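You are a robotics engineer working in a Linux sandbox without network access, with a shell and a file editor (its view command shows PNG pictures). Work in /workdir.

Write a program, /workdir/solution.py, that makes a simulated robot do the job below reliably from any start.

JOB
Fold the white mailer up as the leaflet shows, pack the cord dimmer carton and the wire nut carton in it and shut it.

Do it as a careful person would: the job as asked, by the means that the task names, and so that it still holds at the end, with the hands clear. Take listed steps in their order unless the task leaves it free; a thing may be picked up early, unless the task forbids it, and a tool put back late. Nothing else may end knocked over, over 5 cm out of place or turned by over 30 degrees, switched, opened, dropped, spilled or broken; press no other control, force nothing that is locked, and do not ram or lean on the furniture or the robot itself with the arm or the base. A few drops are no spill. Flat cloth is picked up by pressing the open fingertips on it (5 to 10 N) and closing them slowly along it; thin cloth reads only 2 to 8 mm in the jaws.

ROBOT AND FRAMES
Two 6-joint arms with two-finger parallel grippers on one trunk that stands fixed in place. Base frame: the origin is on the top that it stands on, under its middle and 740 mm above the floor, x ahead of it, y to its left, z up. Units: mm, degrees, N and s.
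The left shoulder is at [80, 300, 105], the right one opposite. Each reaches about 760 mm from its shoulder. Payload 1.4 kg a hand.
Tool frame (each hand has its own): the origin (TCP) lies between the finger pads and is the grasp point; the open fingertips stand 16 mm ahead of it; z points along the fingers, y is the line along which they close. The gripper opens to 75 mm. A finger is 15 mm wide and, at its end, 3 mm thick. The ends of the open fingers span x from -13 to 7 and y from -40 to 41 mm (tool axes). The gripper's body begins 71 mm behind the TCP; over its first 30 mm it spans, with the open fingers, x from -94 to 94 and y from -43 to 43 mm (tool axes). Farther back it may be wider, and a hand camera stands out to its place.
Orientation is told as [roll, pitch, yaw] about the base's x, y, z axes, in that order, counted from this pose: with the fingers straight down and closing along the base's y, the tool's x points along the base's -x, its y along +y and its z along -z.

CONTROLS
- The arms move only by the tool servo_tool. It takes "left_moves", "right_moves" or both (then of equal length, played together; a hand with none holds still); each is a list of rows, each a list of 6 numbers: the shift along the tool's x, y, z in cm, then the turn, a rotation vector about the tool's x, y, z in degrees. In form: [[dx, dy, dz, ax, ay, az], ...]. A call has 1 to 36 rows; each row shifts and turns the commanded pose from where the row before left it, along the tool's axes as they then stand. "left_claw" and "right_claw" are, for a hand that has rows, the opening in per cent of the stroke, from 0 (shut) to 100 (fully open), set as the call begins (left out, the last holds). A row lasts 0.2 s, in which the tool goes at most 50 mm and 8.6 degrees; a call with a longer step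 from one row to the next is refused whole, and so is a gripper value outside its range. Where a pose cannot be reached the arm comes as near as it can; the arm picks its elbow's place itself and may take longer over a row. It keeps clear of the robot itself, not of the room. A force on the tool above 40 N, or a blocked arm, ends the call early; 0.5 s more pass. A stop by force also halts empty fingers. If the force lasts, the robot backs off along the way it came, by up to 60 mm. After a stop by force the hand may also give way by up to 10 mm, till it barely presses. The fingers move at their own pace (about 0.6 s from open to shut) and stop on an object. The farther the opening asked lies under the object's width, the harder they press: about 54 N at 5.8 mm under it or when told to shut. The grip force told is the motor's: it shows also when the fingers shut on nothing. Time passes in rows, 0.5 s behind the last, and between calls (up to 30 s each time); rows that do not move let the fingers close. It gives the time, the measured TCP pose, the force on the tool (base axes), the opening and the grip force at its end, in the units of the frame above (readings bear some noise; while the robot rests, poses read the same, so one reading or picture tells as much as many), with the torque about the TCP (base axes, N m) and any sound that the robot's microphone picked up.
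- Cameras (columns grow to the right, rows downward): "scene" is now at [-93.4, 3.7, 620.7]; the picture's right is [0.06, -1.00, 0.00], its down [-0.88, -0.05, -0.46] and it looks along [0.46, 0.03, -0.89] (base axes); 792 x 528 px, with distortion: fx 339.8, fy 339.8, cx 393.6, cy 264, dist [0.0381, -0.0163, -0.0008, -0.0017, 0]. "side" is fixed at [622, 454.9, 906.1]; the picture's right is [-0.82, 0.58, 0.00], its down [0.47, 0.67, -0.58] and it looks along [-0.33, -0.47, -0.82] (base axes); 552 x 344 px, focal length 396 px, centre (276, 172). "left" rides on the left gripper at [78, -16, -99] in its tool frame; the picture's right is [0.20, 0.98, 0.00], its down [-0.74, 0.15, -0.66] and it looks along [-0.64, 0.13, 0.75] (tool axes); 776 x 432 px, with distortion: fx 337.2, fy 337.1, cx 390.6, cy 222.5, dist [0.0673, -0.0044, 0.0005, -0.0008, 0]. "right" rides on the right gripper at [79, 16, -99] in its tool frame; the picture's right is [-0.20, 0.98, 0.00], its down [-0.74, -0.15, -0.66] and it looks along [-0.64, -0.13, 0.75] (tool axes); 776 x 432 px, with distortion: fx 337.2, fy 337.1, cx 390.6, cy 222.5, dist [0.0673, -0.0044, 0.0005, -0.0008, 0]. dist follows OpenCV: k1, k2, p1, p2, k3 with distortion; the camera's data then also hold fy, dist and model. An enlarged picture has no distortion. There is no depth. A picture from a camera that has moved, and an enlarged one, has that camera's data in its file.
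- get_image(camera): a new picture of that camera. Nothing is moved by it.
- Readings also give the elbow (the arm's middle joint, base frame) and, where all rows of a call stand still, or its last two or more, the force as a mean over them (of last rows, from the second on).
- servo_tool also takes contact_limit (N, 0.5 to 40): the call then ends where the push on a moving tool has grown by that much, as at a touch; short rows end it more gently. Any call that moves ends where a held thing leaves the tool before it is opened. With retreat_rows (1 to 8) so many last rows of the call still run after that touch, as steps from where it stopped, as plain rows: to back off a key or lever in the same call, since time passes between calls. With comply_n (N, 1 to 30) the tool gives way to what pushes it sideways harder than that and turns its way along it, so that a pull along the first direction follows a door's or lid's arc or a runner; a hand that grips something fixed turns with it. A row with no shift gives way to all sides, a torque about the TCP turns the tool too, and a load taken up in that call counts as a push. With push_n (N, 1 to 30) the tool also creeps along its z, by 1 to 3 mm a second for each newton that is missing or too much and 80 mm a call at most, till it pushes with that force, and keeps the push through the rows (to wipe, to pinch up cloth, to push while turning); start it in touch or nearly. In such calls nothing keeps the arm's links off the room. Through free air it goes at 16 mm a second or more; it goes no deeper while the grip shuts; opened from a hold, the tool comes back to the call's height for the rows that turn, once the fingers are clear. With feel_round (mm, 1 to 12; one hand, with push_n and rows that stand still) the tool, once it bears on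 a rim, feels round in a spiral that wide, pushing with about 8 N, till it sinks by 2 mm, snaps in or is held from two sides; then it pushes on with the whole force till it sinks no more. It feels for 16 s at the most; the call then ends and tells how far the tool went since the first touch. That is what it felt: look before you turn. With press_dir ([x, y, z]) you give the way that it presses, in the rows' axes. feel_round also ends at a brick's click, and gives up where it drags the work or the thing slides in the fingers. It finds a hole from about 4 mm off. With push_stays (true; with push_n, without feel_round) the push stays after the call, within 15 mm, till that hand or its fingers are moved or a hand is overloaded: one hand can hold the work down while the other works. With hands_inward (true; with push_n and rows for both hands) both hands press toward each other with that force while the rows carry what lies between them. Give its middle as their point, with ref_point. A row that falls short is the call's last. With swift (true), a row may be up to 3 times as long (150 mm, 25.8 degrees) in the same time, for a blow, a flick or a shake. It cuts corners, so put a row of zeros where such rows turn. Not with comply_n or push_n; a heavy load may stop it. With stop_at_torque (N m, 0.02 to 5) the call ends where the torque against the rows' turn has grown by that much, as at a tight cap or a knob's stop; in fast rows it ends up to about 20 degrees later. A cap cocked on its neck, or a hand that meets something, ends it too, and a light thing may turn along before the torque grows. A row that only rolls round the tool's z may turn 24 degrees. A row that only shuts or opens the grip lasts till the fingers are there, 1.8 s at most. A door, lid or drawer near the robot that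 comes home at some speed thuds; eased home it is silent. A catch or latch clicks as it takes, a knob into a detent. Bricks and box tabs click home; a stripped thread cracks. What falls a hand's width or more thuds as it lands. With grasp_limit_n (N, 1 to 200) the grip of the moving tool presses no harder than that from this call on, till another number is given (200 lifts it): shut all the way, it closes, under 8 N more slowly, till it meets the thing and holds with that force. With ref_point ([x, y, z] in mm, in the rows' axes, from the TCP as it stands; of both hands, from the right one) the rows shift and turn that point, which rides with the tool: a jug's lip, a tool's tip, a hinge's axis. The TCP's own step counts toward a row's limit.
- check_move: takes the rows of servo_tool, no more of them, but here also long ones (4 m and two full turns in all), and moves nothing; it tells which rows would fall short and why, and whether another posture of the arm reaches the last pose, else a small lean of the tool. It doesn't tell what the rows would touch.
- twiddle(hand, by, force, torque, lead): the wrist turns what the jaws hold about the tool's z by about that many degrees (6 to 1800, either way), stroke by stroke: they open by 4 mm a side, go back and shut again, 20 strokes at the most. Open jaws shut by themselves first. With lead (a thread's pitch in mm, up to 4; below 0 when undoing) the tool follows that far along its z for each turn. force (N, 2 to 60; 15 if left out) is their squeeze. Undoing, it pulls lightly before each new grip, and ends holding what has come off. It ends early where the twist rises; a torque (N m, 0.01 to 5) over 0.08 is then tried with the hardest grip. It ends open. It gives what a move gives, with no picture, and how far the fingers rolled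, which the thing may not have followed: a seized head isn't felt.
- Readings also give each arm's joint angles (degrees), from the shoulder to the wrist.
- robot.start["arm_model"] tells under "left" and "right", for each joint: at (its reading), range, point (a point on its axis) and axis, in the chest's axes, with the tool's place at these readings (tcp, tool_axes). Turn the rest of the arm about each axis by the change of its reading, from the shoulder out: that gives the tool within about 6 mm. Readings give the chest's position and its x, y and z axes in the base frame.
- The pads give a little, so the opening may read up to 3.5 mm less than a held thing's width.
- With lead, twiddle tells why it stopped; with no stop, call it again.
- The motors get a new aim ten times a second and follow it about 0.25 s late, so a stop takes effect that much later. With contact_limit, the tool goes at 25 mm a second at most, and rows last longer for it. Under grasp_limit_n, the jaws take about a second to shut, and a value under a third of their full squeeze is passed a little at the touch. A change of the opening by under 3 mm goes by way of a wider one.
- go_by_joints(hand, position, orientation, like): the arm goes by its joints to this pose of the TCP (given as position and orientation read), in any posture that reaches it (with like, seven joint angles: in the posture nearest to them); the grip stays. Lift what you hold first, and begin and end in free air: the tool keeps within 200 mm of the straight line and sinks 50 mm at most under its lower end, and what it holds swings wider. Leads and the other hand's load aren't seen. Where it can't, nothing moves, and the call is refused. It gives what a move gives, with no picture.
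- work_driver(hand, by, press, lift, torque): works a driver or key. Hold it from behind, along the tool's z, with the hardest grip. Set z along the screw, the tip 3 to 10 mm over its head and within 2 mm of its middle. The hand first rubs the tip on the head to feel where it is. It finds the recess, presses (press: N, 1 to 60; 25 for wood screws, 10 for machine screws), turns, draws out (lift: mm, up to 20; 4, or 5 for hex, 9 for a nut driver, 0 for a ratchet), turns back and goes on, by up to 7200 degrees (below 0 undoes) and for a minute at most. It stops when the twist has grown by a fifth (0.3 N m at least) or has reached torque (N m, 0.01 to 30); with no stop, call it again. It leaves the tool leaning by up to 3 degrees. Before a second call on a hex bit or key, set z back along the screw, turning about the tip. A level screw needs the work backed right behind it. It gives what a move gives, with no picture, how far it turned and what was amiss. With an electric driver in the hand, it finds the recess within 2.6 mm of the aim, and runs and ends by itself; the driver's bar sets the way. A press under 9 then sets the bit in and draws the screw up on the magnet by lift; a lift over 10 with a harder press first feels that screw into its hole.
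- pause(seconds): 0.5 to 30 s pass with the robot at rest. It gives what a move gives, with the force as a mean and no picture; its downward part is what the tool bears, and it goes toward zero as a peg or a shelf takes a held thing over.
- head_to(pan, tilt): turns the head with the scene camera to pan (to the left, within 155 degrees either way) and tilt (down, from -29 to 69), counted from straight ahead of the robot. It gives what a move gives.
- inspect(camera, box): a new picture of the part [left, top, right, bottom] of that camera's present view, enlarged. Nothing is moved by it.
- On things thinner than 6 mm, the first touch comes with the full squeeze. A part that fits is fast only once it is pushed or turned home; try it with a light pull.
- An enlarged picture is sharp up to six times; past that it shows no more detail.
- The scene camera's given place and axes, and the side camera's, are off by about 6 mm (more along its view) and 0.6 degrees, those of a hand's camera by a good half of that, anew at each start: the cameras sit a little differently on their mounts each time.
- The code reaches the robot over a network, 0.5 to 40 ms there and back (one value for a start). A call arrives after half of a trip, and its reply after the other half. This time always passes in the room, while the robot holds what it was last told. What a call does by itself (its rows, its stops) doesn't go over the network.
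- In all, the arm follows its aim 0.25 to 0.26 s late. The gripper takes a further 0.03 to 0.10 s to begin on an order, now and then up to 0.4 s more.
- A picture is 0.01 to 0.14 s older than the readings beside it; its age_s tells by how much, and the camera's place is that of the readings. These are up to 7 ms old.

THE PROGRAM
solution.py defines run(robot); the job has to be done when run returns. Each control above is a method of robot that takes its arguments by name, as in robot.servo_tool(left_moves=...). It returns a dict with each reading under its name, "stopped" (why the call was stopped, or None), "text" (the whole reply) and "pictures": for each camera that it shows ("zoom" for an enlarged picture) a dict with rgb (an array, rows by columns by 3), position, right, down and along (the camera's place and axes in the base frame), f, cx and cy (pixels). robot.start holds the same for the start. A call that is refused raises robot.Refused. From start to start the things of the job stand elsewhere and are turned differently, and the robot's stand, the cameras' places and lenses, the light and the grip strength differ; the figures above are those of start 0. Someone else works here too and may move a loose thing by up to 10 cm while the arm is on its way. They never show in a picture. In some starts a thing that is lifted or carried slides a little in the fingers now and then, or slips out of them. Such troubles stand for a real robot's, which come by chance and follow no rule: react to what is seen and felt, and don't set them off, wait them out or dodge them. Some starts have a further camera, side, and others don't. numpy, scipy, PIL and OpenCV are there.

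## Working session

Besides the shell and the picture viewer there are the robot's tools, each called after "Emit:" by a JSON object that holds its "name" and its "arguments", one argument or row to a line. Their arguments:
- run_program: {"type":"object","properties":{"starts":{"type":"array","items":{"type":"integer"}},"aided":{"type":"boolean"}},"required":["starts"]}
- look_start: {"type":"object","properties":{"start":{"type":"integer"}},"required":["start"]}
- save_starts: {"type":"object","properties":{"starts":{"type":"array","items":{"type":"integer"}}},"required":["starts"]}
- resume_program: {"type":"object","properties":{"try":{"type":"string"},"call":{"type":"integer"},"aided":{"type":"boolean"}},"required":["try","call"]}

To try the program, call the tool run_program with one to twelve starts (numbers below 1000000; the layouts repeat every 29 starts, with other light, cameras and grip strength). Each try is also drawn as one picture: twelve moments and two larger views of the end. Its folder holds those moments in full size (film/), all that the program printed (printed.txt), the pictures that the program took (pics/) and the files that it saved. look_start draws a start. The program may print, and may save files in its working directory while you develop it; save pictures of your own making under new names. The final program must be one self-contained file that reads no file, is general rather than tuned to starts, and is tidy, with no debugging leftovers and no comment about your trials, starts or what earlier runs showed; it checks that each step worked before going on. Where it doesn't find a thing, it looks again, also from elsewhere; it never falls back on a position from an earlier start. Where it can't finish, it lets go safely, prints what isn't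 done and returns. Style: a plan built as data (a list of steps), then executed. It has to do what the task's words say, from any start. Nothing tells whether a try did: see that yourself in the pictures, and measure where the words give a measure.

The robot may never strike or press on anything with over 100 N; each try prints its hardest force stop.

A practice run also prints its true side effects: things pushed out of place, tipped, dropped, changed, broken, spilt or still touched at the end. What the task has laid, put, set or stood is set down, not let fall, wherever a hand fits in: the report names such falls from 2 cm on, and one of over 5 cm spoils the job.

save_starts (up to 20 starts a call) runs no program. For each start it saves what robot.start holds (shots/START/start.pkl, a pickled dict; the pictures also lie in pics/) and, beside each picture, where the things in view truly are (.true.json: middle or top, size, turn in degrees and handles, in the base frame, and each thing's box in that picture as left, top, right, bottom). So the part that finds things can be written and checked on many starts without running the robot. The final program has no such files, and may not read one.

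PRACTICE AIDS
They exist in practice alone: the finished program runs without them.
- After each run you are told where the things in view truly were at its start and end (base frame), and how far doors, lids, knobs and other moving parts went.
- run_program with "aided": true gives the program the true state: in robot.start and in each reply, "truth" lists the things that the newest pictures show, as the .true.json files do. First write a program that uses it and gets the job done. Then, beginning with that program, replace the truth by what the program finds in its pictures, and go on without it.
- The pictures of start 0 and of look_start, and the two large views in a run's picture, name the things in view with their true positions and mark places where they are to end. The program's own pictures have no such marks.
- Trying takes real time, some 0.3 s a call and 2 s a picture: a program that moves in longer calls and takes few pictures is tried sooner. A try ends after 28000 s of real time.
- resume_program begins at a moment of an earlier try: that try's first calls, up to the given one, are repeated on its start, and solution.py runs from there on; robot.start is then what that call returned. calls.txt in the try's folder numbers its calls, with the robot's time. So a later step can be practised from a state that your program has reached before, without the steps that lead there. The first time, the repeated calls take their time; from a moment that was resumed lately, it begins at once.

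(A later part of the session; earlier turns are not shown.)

```bash
cd /workdir && cat runs/065_start6/log.txt | cut -c1-200 | head -20; grep -n -E "STEP|LOOK|SPOT|CAL|SAY|TEXT|ANCHOR|MOVED|EXC" runs/065_start0/log.txt | cut -c1-230
```

```text
STEP 0 find the flat mailer t=0.0
   2.7 ANCHOR                                         l [151 175  96] lag[0 0 0] F1 w75.0 M(203 211 2 -25 t0) 
   3.4 ANCHOR                                         r [ 392 -371  112] lag[0 0 0] F1 w75.0 M(203 211 2 -25 t0) 
   5.6 try: return old(self, *a, **k)                 l [-85 235 151] lag[-1  0  1] F1 w75.0 r [ 281 -585  148] lag[ 0  0 -2] F0 w75.0 M(203 211 2 -25 t0) 
STEP 1 check the arms against the cameras t=5.6
   7.7 try: return old(self, *a, **k)                 l [ 33 124 149] lag[ 1  0 -1] F1 w75.0 r [ 277 -424  149] lag[ 0  0 -1] F1 w75.0 M(203 211 2 -25 t0) 
  10.1 try: return old(self, *a, **k)                 l [-82 235 152] lag[3 1 2] F1 w75.0 r [ 281 -585  151] lag[0 0 1] F2 w75.0 M(203 211 2 -25 t0) 
  SAY check the arms against the cameras: the mailer is not seen; trying again
  12.6 try: return old(self, *a, **k)                 l [ 31 123 150] lag[-2 -1  0] F1 w75.0 r [ 276 -425  149] lag[ 0 -1 -1] F1 w75.0 M(203 211 2 -25 t0) 
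  15.2 try: return old(self, *a, **k)                 l [-84 237 151] lag[0 2 1] F1 w75.0 r [ 281 -585  150] lag[ 0 -1  0] F1 w75.0 M(203 211 2 -25 t0) 
  EXC Trouble('the mailer is not seen') 
  SAY Stopped: the mailer is not seen.
Not done: check the arms against the cameras; make room by the cord dimmer carton; make room by the wire nut carton; draw the blank between the hands; check the arms at the place of work; break the cr
1:STEP 0 find the flat mailer t=0.0
2:   2.2 ANCHOR                                         l [273 232 119] lag[0 0 0] F1 w75.0 M(172 8 2 11 t0) 
3:   3.0 ANCHOR                                         r [ 150 -351  112] lag[0 0 0] F1 w75.0 M(172 8 2 11 t0) 
5:STEP 1 check the arms against the cameras t=5.2
6:  LOOK cpu0.1 box(177.6 14.2 11.5) err(0.0 0.0 0.0) 
7:  CAL {'scene': 1} of {'scene': 1} scene [ 0.   0.1  5.5 -0.3  0.3  0. ] [0. 0. 0. 0. 0. 0.] [0. 0. 0. 0. 0. 0.]
16:  LOOK cpu0.2 box(176.3 10.6 11.5) err(0.0 -0.0 0.0) 
17:  CAL {'scene': 1, 'left': 7} of {'scene': 1, 'left': 7} scene [ 0.6 -2.   5.5 -0.3  0.3 -0. ] [ 0.3 -0.3 -0.  -1.1  1.9  2.6] [0. 0. 0. 0. 0. 0.]
26:  LOOK cpu0.1 box(176.8 8.4 11.5) err(0.0 -0.0 0.0) 
27:  CAL {'scene': 1, 'left': 7, 'right': 7} of {'scene': 1, 'left': 7, 'right': 7} scene [-3.7 -0.1  5.5 -0.3  0.3 -0.2] [ 0.8 -0.3 -0.  -1.1  1.9  2.6] [-1.1 -0.   0.1  0.4 -3.1 -3.5]
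28:STEP 2 make room by the cord dimmer carton t=57.0
30:  SPOT scene cord (array([192., 364.,   0.]), -64) (array([197., 360.,   9.]), -64.0)
31:STEP 3 make room by the wire nut carton t=59.8
32:  SPOT scene wire (array([ 320., -348.,    0.]), 49) (array([ 308., -333.,    9.]), -130.0)
34:  SPOT right wire (array([ 301., -334.,    0.]), -129) (array([ 308., -333.,    9.]), -130.0)
36:  SPOT right wire (array([ 301., -334.,    0.]), -131) (array([ 308., -333.,    9.]), -130.0)
39:   MOVED wire nut carton [300.0, -335.0, 9.0] [313.0, -421.0, 25.0] -179.0 0
41:   MOVED wire nut carton [313.0, -421.0, 25.0] [313.0, -420.0, 9.0] -179.0 0
45:STEP 4 draw the blank between the hands t=72.8
46:  LOOK cpu0.1 box(172.5 9.3 11.2) err(0.0 0.0 0.0) 
57:  LOOK cpu0.1 box(264.3 -1.3 25.5) err(0.0 0.0 0.0) 
67:  LOOK cpu0.2 box(275.0 -1.8 30.4) err(0.0 0.0 0.0) 
68:STEP 5 check the arms at the place of work t=98.3
69:  LOOK cpu0.2 box(275.0 -1.9 30.4) err(0.0 0.0 0.0) 
70:  CAL {'scene': 2, 'left': 7, 'right': 7} of {'scene': 2, 'left': 7, 'right': 7} scene [-3.5 -0.2  5.6 -0.2  0.3 -0.2] [ 0.8 -0.3 -0.  -1.1  1.9  2.6] [-1.1 -0.   0.1  0.4 -3.1 -3.5]
79:  LOOK cpu0.2 box(275.0 -1.8 30.4) err(-0.0 0.0 0.0) 
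80:  CAL {'scene': 2, 'left': 14, 'right': 7} of {'scene': 2, 'left': 14, 'right': 7} scene [-3.3  0.1  5.6 -0.2  0.3 -0.2] [ 0.8 -0.1  0.  -1.2  1.9  2.6] [-1.1 -0.   0.1  0.4 -3.1 -3.5]
89:  LOOK cpu0.2 box(275.0 -1.6 30.4) err(0.0 0.0 0.0) 
90:  CAL {'scene': 2, 'left': 14, 'right': 13} of {'scene': 2, 'left': 14, 'right': 14} scene [-3.5 -0.1  5.6 -0.2  0.3 -0.2] [ 0.8 -0.1  0.  -1.2  1.9  2.6] [-1.2  0.1 -0.5  1.  -3.3 -3.5]
91:STEP 6 break the crease of the front wall t=160.3
101:  LOOK cpu0.1 box(276.0 0.4 30.4) err(0.0 0.0 0.0) 
102:STEP 7 raise the front wall and the back wall t=186.5
104:   TEXT stops so far: 1, the hardest at 40 N | stopped in row 2 (right hand): the force on the tool passed its limit at 40 N (the readings are from after the stop); the commanded pose is now the measured one
106:   TEXT stops so far: 1, the hardest at 40 N
108:   TEXT stops so far: 1, the hardest at 40 N
110:   TEXT stops so far: 1, the hardest at 40 N
112:   TEXT stops so far: 1, the hardest at 40 N
114:   TEXT stops so far: 1, the hardest at 40 N
116:   TEXT stops so far: 1, the hardest at 40 N
118:   TEXT stops so far: 1, the hardest at 40 N
120:   TEXT stops so far: 1, the hardest at 40 N
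122:   TEXT stops so far: 1, the hardest at 40 N
124:   TEXT stops so far: 1, the hardest at 40 N
126:   TEXT stops so far: 1, the hardest at 40 N
128:   TEXT stops so far: 1, the hardest at 40 N
130:   TEXT stops so far: 1, the hardest at 40 N
132:   TEXT stops so far: 1, the hardest at 40 N
134:   TEXT stops so far: 1, the hardest at 40 N
136:   TEXT stops so far: 1, the hardest at 40 N
138:   TEXT stops so far: 1, the hardest at 40 N
140:   TEXT stops so far: 1, the hardest at 40 N
142:   TEXT stops so far: 1, the hardest at 40 N
144:   TEXT stops so far: 1, the hardest at 40 N
146:   TEXT stops so far: 1, the hardest at 40 N
148:  LOOK cpu0.1 box(296.1 -3.4 1.4) err(0.0 0.0 0.0) 
149:  SAY raise the front wall and the back wall: the back stands at only 17 degrees; trying again
150:  LOOK cpu0.1 box(296.1 -3.4 1.4) err(0.0 0.0 0.0) 
151:   TEXT stops so far: 1, the hardest at 40 N
153:   TEXT stops so far: 1, the hardest at 40 N
155:   TEXT stops so far: 1, the hardest at 40 N
157:   TEXT stops so far: 1, the hardest at 40 N
159:   TEXT stops so far: 1, the hardest at 40 N
161:   TEXT stops so far: 1, the hardest at 40 N
163:   TEXT stops so far: 1, the hardest at 40 N
165:   TEXT stops so far: 1, the hardest at 40 N
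167:   TEXT stops so far: 1, the hardest at 40 N
169:   TEXT stops so far: 1, the hardest at 40 N
171:   TEXT stops so far: 1, the hardest at 40 N
173:   TEXT stops so far: 1, the hardest at 40 N
175:   TEXT stops so far: 1, the hardest at 40 N
177:   TEXT stops so far: 1, the hardest at 40 N
179:   TEXT stops so far: 1, the hardest at 40 N
181:   TEXT stops so far: 1, the hardest at 40 N
183:   TEXT stops so far: 1, the hardest at 40 N
185:   TEXT stops so far: 1, the hardest at 40 N
187:   TEXT stops so far: 1, the hardest at 40 N
189:   TEXT stops so far: 1, the hardest at 40 N
191:  LOOK cpu0.1 box(308.1 -15.3 -0.6) err(0.0 0.0 0.0) 
192:STEP 8 turn the box round t=298.1
193:   TEXT stops so far: 1, the hardest at 40 N
195:   TEXT stops so far: 1, the hardest at 40 N
197:   TEXT stops so far: 1, the hardest at 40 N
199:   TEXT stops so far: 1, the hardest at 40 N
201:   TEXT stops so far: 1, the hardest at 40 N
203:   TEXT stops so far: 1, the hardest at 40 N
205:   TEXT stops so far: 1, the hardest at 40 N
207:   TEXT stops so far: 1, the hardest at 40 N
209:   TEXT stops so far: 1, the hardest at 40 N
211:   TEXT stops so far: 1, the hardest at 40 N
213:   TEXT stops so far: 1, the hardest at 40 N
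215:   TEXT stops so far: 1, the hardest at 40 N
217:   TEXT stops so far: 1, the hardest at 40 N
219:  LOOK cpu0.1 box(288.1 -2.5 179.4) err(0.0 0.0 0.0) 
220:STEP 9 stand the front wall upright t=324.2
221:   TEXT stops so far: 1, the hardest at 40 N
223:   TEXT stops so far: 1, the hardest at 40 N
225:   TEXT stops so far: 1, the hardest at 40 N
227:   TEXT stops so far: 1, the hardest at 40 N
229:   TEXT stops so far: 1, the hardest at 40 N
231:   TEXT stops so far: 1, the hardest at 40 N
233:   TEXT stops so far: 1, the hardest at 40 N
235:   TEXT stops so far: 1, the hardest at 40 N
237:   TEXT stops so far: 1, the hardest at 40 N
239:   TEXT stops so far: 1, the hardest at 40 N
241:   TEXT stops so far: 1, the hardest at 40 N
242: 351.0 ANCHOR                                         l [  20 -303  150] lag[-1  0  0] F0 w0.0 M(288 -4 2 -181 t0) 
243:  LOOK cpu0.1 box(288.1 -2.5 179.4) err(0.0 0.0 0.0) 
244:STEP 10 fold the left back ear in t=351.0
245:   TEXT stops so far: 1, the hardest at 40 N
247:   TEXT stops so far: 1, the hardest at 40 N
249:   TEXT stops so far: 1, the hardest at 40 N
251:   TEXT stops so far: 1, the hardest at 40 N
253:   TEXT stops so far: 1, the hardest at 40 N
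255:   TEXT stops so far: 1, the hardest at 40 N
257:   TEXT stops so far: 1, the hardest at 40 N
259:   TEXT stops so far: 1, the hardest at 40 N
261:   TEXT stops so far: 1, the hardest at 40 N
263:   TEXT stops so far: 1, the hardest at 40 N
265:  LOOK cpu0.1 box(289.1 -2.5 179.4) err(0.0 0.0 0.0) 
266:STEP 11 fold the left front ear in t=379.4
267:   TEXT stops so far: 1, the hardest at 40 N
269:   TEXT stops so far: 1, the hardest at 40 N
271:   TEXT stops so far: 1, the hardest at 40 N
273:   TEXT stops so far: 1, the hardest at 40 N
275:   TEXT stops so far: 1, the hardest at 40 N
277:   TEXT stops so far: 1, the hardest at 40 N
279:   TEXT stops so far: 1, the hardest at 40 N
281:   TEXT stops so far: 1, the hardest at 40 N
283:   TEXT stops so far: 1, the hardest at 40 N
285:   TEXT stops so far: 1, the hardest at 40 N
287:   TEXT stops so far: 1, the hardest at 40 N
289:   TEXT stops so far: 1, the hardest at 40 N
291:  LOOK cpu0.1 box(281.1 -2.5 -178.6) err(0.0 0.0 0.0) 
292:STEP 12 fold the right back ear in t=408.3
293:   TEXT stops so far: 1, the hardest at 40 N
295:   TEXT stops so far: 1, the hardest at 40 N
297:   TEXT stops so far: 1, the hardest at 40 N
299:   TEXT stops so far: 1, the hardest at 40 N
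301:   TEXT stops so far: 1, the hardest at 40 N
303:   TEXT stops so far: 1, the hardest at 40 N
305:   TEXT stops so far: 1, the hardest at 40 N
307:   TEXT stops so far: 1, the hardest at 40 N
309:   TEXT stops so far: 1, the hardest at 40 N
311:   TEXT stops so far: 1, the hardest at 40 N
313:  LOOK cpu0.1 box(281.1 -2.5 -178.6) err(0.0 0.0 0.0) 
314:STEP 13 fold the right front ear in t=436.8
315:   TEXT stops so far: 1, the hardest at 40 N
317:   TEXT stops so far: 1, the hardest at 40 N
319:   TEXT stops so far: 1, the hardest at 40 N
321:   TEXT stops so far: 1, the hardest at 40 N
323:   TEXT stops so far: 1, the hardest at 40 N
325:   TEXT stops so far: 1, the hardest at 40 N
327:   TEXT stops so far: 1, the hardest at 40 N
329:   TEXT stops so far: 1, the hardest at 40 N
331:   TEXT stops so far: 1, the hardest at 40 N
333:   TEXT stops so far: 1, the hardest at 40 N
335:   TEXT stops so far: 1, the hardest at 40 N
337:   TEXT stops so far: 1, the hardest at 40 N
339:  LOOK cpu0.1 box(276.1 -2.6 -179.6) err(0.0 0.0 0.0) 
340:STEP 14 roll the left side wall in t=465.9
341:   TEXT stops so far: 1, the hardest at 40 N
343:   TEXT stops so far: 1, the hardest at 40 N
345:   TEXT stops so far: 1, the hardest at 40 N
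347:   TEXT stops so far: 1, the hardest at 40 N
349:   TEXT stops so far: 1, the hardest at 40 N
351:   TEXT stops so far: 1, the hardest at 40 N
353:   TEXT stops so far: 1, the hardest at 40 N
355:   TEXT stops so far: 1, the hardest at 40 N
357:   TEXT stops so far: 1, the hardest at 40 N
359:   TEXT stops so far: 1, the hardest at 40 N
361:   TEXT stops so far: 1, the hardest at 40 N
363:   TEXT stops so far: 1, the hardest at 40 N
365:   TEXT stops so far: 1, the hardest at 40 N
367:   TEXT stops so far: 1, the hardest at 40 N
369:   TEXT heard: click | stops so far: 1, the hardest at 40 N
371:   TEXT stops so far: 1, the hardest at 40 N
373:   TEXT stops so far: 1, the hardest at 40 N
375:   TEXT stops so far: 1, the hardest at 40 N
377:   TEXT stops so far: 1, the hardest at 40 N
379:   TEXT stops so far: 1, the hardest at 40 N
381:   TEXT stops so far: 1, the hardest at 40 N
383:   TEXT stops so far: 1, the hardest at 40 N
385:   TEXT stops so far: 1, the hardest at 40 N
387:   TEXT stops so far: 1, the hardest at 40 N
389:  LOOK cpu0.1 box(276.1 -4.6 -179.6) err(0.0 0.0 0.0) 
390:STEP 15 roll the right side wall in t=507.5
391:   TEXT stops so far: 1, the hardest at 40 N
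393:   TEXT stops so far: 1, the hardest at 40 N
395:   TEXT stops so far: 1, the hardest at 40 N
397:   TEXT stops so far: 1, the hardest at 40 N
399:   TEXT stops so far: 1, the hardest at 40 N
401:   TEXT stops so far: 1, the hardest at 40 N
403:   TEXT stops so far: 1, the hardest at 40 N
405:   TEXT stops so far: 1, the hardest at 40 N
407:   TEXT stops so far: 1, the hardest at 40 N
409:   TEXT stops so far: 1, the hardest at 40 N
411:   TEXT stops so far: 1, the hardest at 40 N
413:   TEXT stops so far: 1, the hardest at 40 N
415:   TEXT stops so far: 1, the hardest at 40 N
417:   TEXT stops so far: 1, the hardest at 40 N
419:   TEXT heard: click | stops so far: 1, the hardest at 40 N
421:   TEXT stops so far: 1, the hardest at 40 N
423:   TEXT stops so far: 1, the hardest at 40 N
425:   TEXT stops so far: 1, the hardest at 40 N
427:   TEXT stops so far: 1, the hardest at 40 N
429:   TEXT stops so far: 1, the hardest at 40 N
431:   TEXT stops so far: 1, the hardest at 40 N
433:   TEXT stops so far: 1, the hardest at 40 N
435:   TEXT stops so far: 1, the hardest at 40 N
437:   TEXT stops so far: 1, the hardest at 40 N
439:  LOOK cpu0.1 box(277.1 -4.6 -179.6) err(0.0 0.0 0.0) 
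440:STEP 16 pack the cord dimmer carton t=548.1
441:  SPOT scene cord (array([192., 364.,   0.]), -64) (array([193., 360.,   9.]), -64.0)
442:   TEXT stops so far: 1, the hardest at 40 N
444:  SPOT left cord (array([207., 364.,   0.]), 116) (array([193., 360.,   9.]), -64.0)
445:   TEXT stops so far: 1, the hardest at 40 N
447:   TEXT stops so far: 1, the hardest at 40 N
449:   MOVED cord dimmer carton [204.0, 363.0, 9.0] [262.0, 246.0, 34.0] -90.0 0
450:   TEXT stops so far: 1, the hardest at 40 N
452:   MOVED cord dimmer carton [262.0, 246.0, 34.0] [273.0, -3.0, 53.0] -90.0 0
453:   TEXT stops so far: 1, the hardest at 40 N
455:   MOVED cord dimmer carton [273.0, -3.0, 53.0] [274.0, -3.0, 12.0] -90.0 0
456:   TEXT stops so far: 1, the hardest at 40 N
458:   TEXT stops so far: 1, the hardest at 40 N
460:   TEXT stops so far: 1, the hardest at 40 N
462:STEP 17 pack the wire nut carton t=564.2
463:   TEXT stops so far: 1, the hardest at 40 N
465:  SPOT scene wire (array([ 317., -420.,    0.]), 176) (array([ 316., -418.,    9.]), -179.0)
466:   TEXT stops so far: 1, the hardest at 40 N
468:  SPOT right wire (array([ 316., -430.,    0.]), 2) (array([ 316., -418.,    9.]), -179.0)
469:   TEXT stops so far: 1, the hardest at 40 N
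471:   TEXT stops so far: 1, the hardest at 40 N
473:   MOVED wire nut carton [313.0, -430.0, 9.0] [265.0, -256.0, 34.0] -90.0 0
474:   TEXT stops so far: 1, the hardest at 40 N
476:   MOVED wire nut carton [265.0, -256.0, 34.0] [274.0, -7.0, 54.0] -89.0 0
477:   TEXT stops so far: 1, the hardest at 40 N
479:   MOVED wire nut carton [274.0, -7.0, 54.0] [274.0, -7.0, 30.0] -89.0 1
480:   TEXT stops so far: 1, the hardest at 40 N
482:   TEXT stops so far: 1, the hardest at 40 N
484:   TEXT stops so far: 1, the hardest at 40 N
486:STEP 18 fold the wings of the lid t=584.4
487:   TEXT stops so far: 1, the hardest at 40 N
489:   TEXT stops so far: 1, the hardest at 40 N
491:   TEXT stops so far: 1, the hardest at 40 N
493:   TEXT stops so far: 1, the hardest at 40 N
495:   TEXT stops so far: 1, the hardest at 40 N
497:   TEXT stops so far: 1, the hardest at 40 N
499:   TEXT stops so far: 1, the hardest at 40 N
501:   TEXT stops so far: 1, the hardest at 40 N
503:   TEXT stops so far: 1, the hardest at 40 N
505:   TEXT stops so far: 1, the hardest at 40 N
507:   TEXT stops so far: 1, the hardest at 40 N
509:   TEXT stops so far: 1, the hardest at 40 N
511:   TEXT stops so far: 1, the hardest at 40 N
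513:   TEXT stops so far: 1, the hardest at 40 N
515:   TEXT stops so far: 1, the hardest at 40 N
517:   TEXT stops so far: 1, the hardest at 40 N
519:   MOVED cord dimmer carton [277.0, -2.0, 12.0] [287.0, 9.0, 12.0] -88.0 0
520:   MOVED wire nut carton [278.0, -5.0, 30.0] [288.0, 6.0, 30.0] -87.0 0
521:   TEXT stops so far: 1, the hardest at 40 N
523:   TEXT stops so far: 1, the hardest at 40 N
525:  LOOK cpu0.1 box(287.0 7.5 -177.6) err(0.0 0.0 0.0) 
526:STEP 19 fold the flap t=628.9
527:   TEXT stops so far: 1, the hardest at 40 N
529:   TEXT stops so far: 1, the hardest at 40 N
531:   TEXT stops so far: 1, the hardest at 40 N
533:   TEXT stops so far: 1, the hardest at 40 N
535:   TEXT stops so far: 1, the hardest at 40 N
537:   TEXT stops so far: 1, the hardest at 40 N
539:   TEXT stops so far: 1, the hardest at 40 N
541:   TEXT stops so far: 1, the hardest at 40 N
543:   TEXT stops so far: 1, the hardest at 40 N
545:   TEXT stops so far: 1, the hardest at 40 N
547:   TEXT stops so far: 1, the hardest at 40 N
549:   TEXT stops so far: 1, the hardest at 40 N
551:  LOOK cpu0.1 box(287.0 7.5 -177.6) err(0.0 0.0 0.0) 
552:STEP 20 shut the lid t=648.6
553:   TEXT stops so far: 1, the hardest at 40 N
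555:   TEXT stops so far: 1, the hardest at 40 N
557:   TEXT stops so far: 1, the hardest at 40 N
559:   TEXT stops so far: 1, the hardest at 40 N
561:   TEXT stops so far: 1, the hardest at 40 N
563:   TEXT stops so far: 1, the hardest at 40 N
565:   TEXT stops so far: 1, the hardest at 40 N
567:   TEXT stops so far: 1, the hardest at 40 N
569:   TEXT stops so far: 1, the hardest at 40 N
571:   TEXT stops so far: 1, the hardest at 40 N
573:   TEXT stops so far: 1, the hardest at 40 N
575:   TEXT stops so far: 1, the hardest at 40 N
577:   TEXT stops so far: 1, the hardest at 40 N
579:   TEXT stops so far: 1, the hardest at 40 N
581:   TEXT stops so far: 1, the hardest at 40 N
583:   TEXT stops so far: 1, the hardest at 40 N
585:   TEXT stops so far: 1, the hardest at 40 N
587:   TEXT stops so far: 1, the hardest at 40 N
589:   TEXT stops so far: 1, the hardest at 40 N
591:  LOOK cpu0.1 box(288.0 8.5 -178.6) err(0.0 0.0 0.0) 
592:  SAY shut the lid: the lid stands at only 59 degrees; trying again
593:  LOOK cpu0.1 box(288.0 8.5 -178.6) err(0.0 0.0 0.0) 
594:   TEXT stops so far: 1, the hardest at 40 N
596:   TEXT stops so far: 1, the hardest at 40 N
598:   TEXT stops so far: 1, the hardest at 40 N
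600:   TEXT stops so far: 1, the hardest at 40 N
602:   TEXT stops so far: 1, the hardest at 40 N
604:   TEXT stops so far: 1, the hardest at 40 N
606:   TEXT stops so far: 1, the hardest at 40 N
608:   TEXT stops so far: 1, the hardest at 40 N
610:   TEXT stops so far: 1, the hardest at 40 N
612:   TEXT stops so far: 1, the hardest at 40 N
614:   TEXT stops so far: 1, the hardest at 40 N
616:   TEXT stops so far: 1, the hardest at 40 N
618:   TEXT stops so far: 1, the hardest at 40 N
620:   TEXT stops so far: 1, the hardest at 40 N
622:   TEXT stops so far: 1, the hardest at 40 N
624:   TEXT stops so far: 1, the hardest at 40 N
626:   TEXT stops so far: 1, the hardest at 40 N
628:   TEXT stops so far: 1, the hardest at 40 N
630:   TEXT stops so far: 1, the hardest at 40 N
632:  LOOK cpu0.1 box(289.0 11.5 179.4) err(0.0 0.0 0.0) 
633:  SAY shut the lid: the lid stands at only 61 degrees; trying again
634:  LOOK cpu0.1 box(289.0 11.5 179.4) err(0.0 0.0 0.0) 
635:   TEXT stops so far: 1, the hardest at 40 N
637:   TEXT stops so far: 1, the hardest at 40 N
639:   TEXT stops so far: 1, the hardest at 40 N
641:   TEXT stops so far: 1, the hardest at 40 N
643:   TEXT stops so far: 1, the hardest at 40 N
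645:   TEXT stops so far: 1, the hardest at 40 N
647:   TEXT stops so far: 1, the hardest at 40 N
649:   TEXT stops so far: 1, the hardest at 40 N
651:   TEXT stops so far: 1, the hardest at 40 N
653:   TEXT stops so far: 1, the hardest at 40 N
655:   TEXT stops so far: 1, the hardest at 40 N
657:   TEXT stops so far: 1, the hardest at 40 N
659:   TEXT stops so far: 1, the hardest at 40 N
661:   TEXT stops so far: 1, the hardest at 40 N
663:   TEXT stops so far: 1, the hardest at 40 N
665:   TEXT stops so far: 1, the hardest at 40 N
667:   TEXT stops so far: 1, the hardest at 40 N
669:   TEXT stops so far: 1, the hardest at 40 N
671:   TEXT stops so far: 1, the hardest at 40 N
673:  LOOK cpu0.1 box(289.0 12.5 178.4) err(0.0 0.0 0.0) 
674:  EXC Stuck(Trouble('the lid stands at only 68 degrees')) 
675:  SAY Stopped: the lid stands at only 68 degrees.
```

View /workdir/runs/065_start0/film.png

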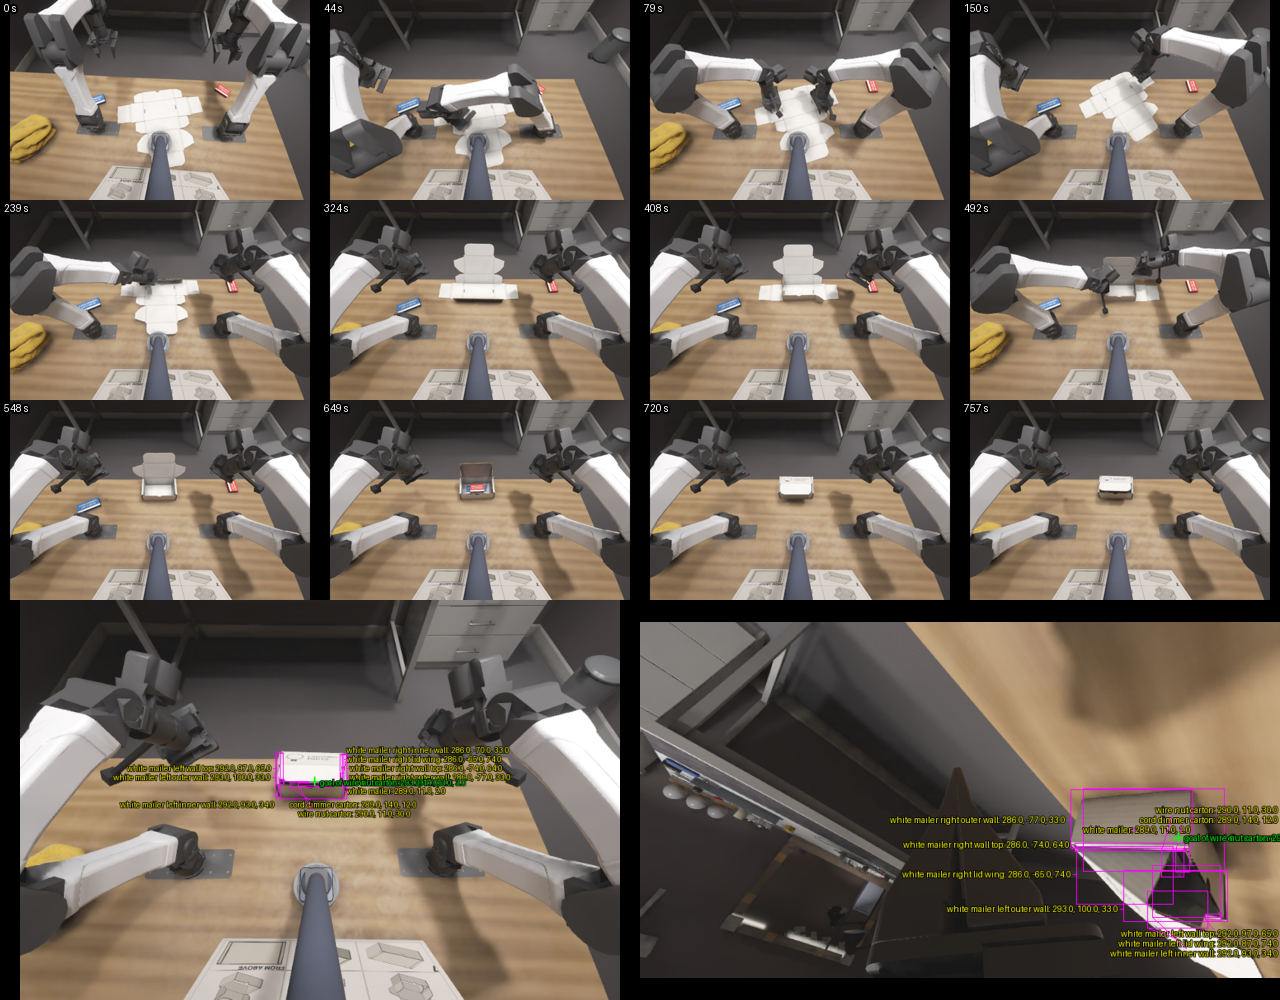

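```bash
cd /workdir && wc -l src/*.py dev/*.py
```

```text
   234 src/a_geom.py
   152 src/b_rig.py
    41 src/c_card.py
   182 src/d_see.py
    80 src/e_cal.py
   134 src/f_job.py
   171 src/g_ready.py
   248 src/h_fold.py
   107 src/i_shut.py
    57 src/j_plan.py
    22 dev/L.py
    72 dev/d.py
    42 dev/dry.py
    66 dev/dry2.py
    30 dev/e1.py
    16 dev/e2.py
    46 dev/e3.py
    30 dev/e4.py
    29 dev/e5.py
    21 dev/e6.py
    37 dev/e7.py
    17 dev/f1.py
    11 dev/f2.py
    18 dev/f3.py
    64 dev/g1.py
    44 dev/g2.py
    61 dev/g3.py
    34 dev/g4.py
    54 dev/g5.py
    46 dev/g6.py
    25 dev/g7.py
    37 dev/geo.py
   112 dev/h.py
    19 dev/hl.py
    33 dev/kin.py
    10 dev/lg.py
    13 dev/lg2.py
    63 dev/lib0.py
    19 dev/mkcal.py
    22 dev/mkcal2.py
     9 dev/ov.py
    17 dev/s10.py
    11 dev/s11.py
    20 dev/s12.py
     4 dev/s13.py
    11 dev/s14.py
     7 dev/s15.py
    15 dev/s16.py
    15 dev/s17.py
    14 dev/s18.py
    16 dev/s19.py
     8 dev/s20.py
    11 dev/s21.py
   116 dev/sim.py
    14 dev/t1.py
    12 dev/t2.py
    26 dev/tc.py
    40 dev/tc2.py
    30 dev/tc3.py
    15 dev/tg.py
    19 dev/tk.py
     1 dev/truth.py
    13 dev/v1.py
     9 dev/v2.py
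    21 dev/v3.py
     8 dev/v4.py
    13 dev/v5.py
    52 dev/vis0.py
    23 dev/x.py
    35 dev/y.py
  3124 total
```

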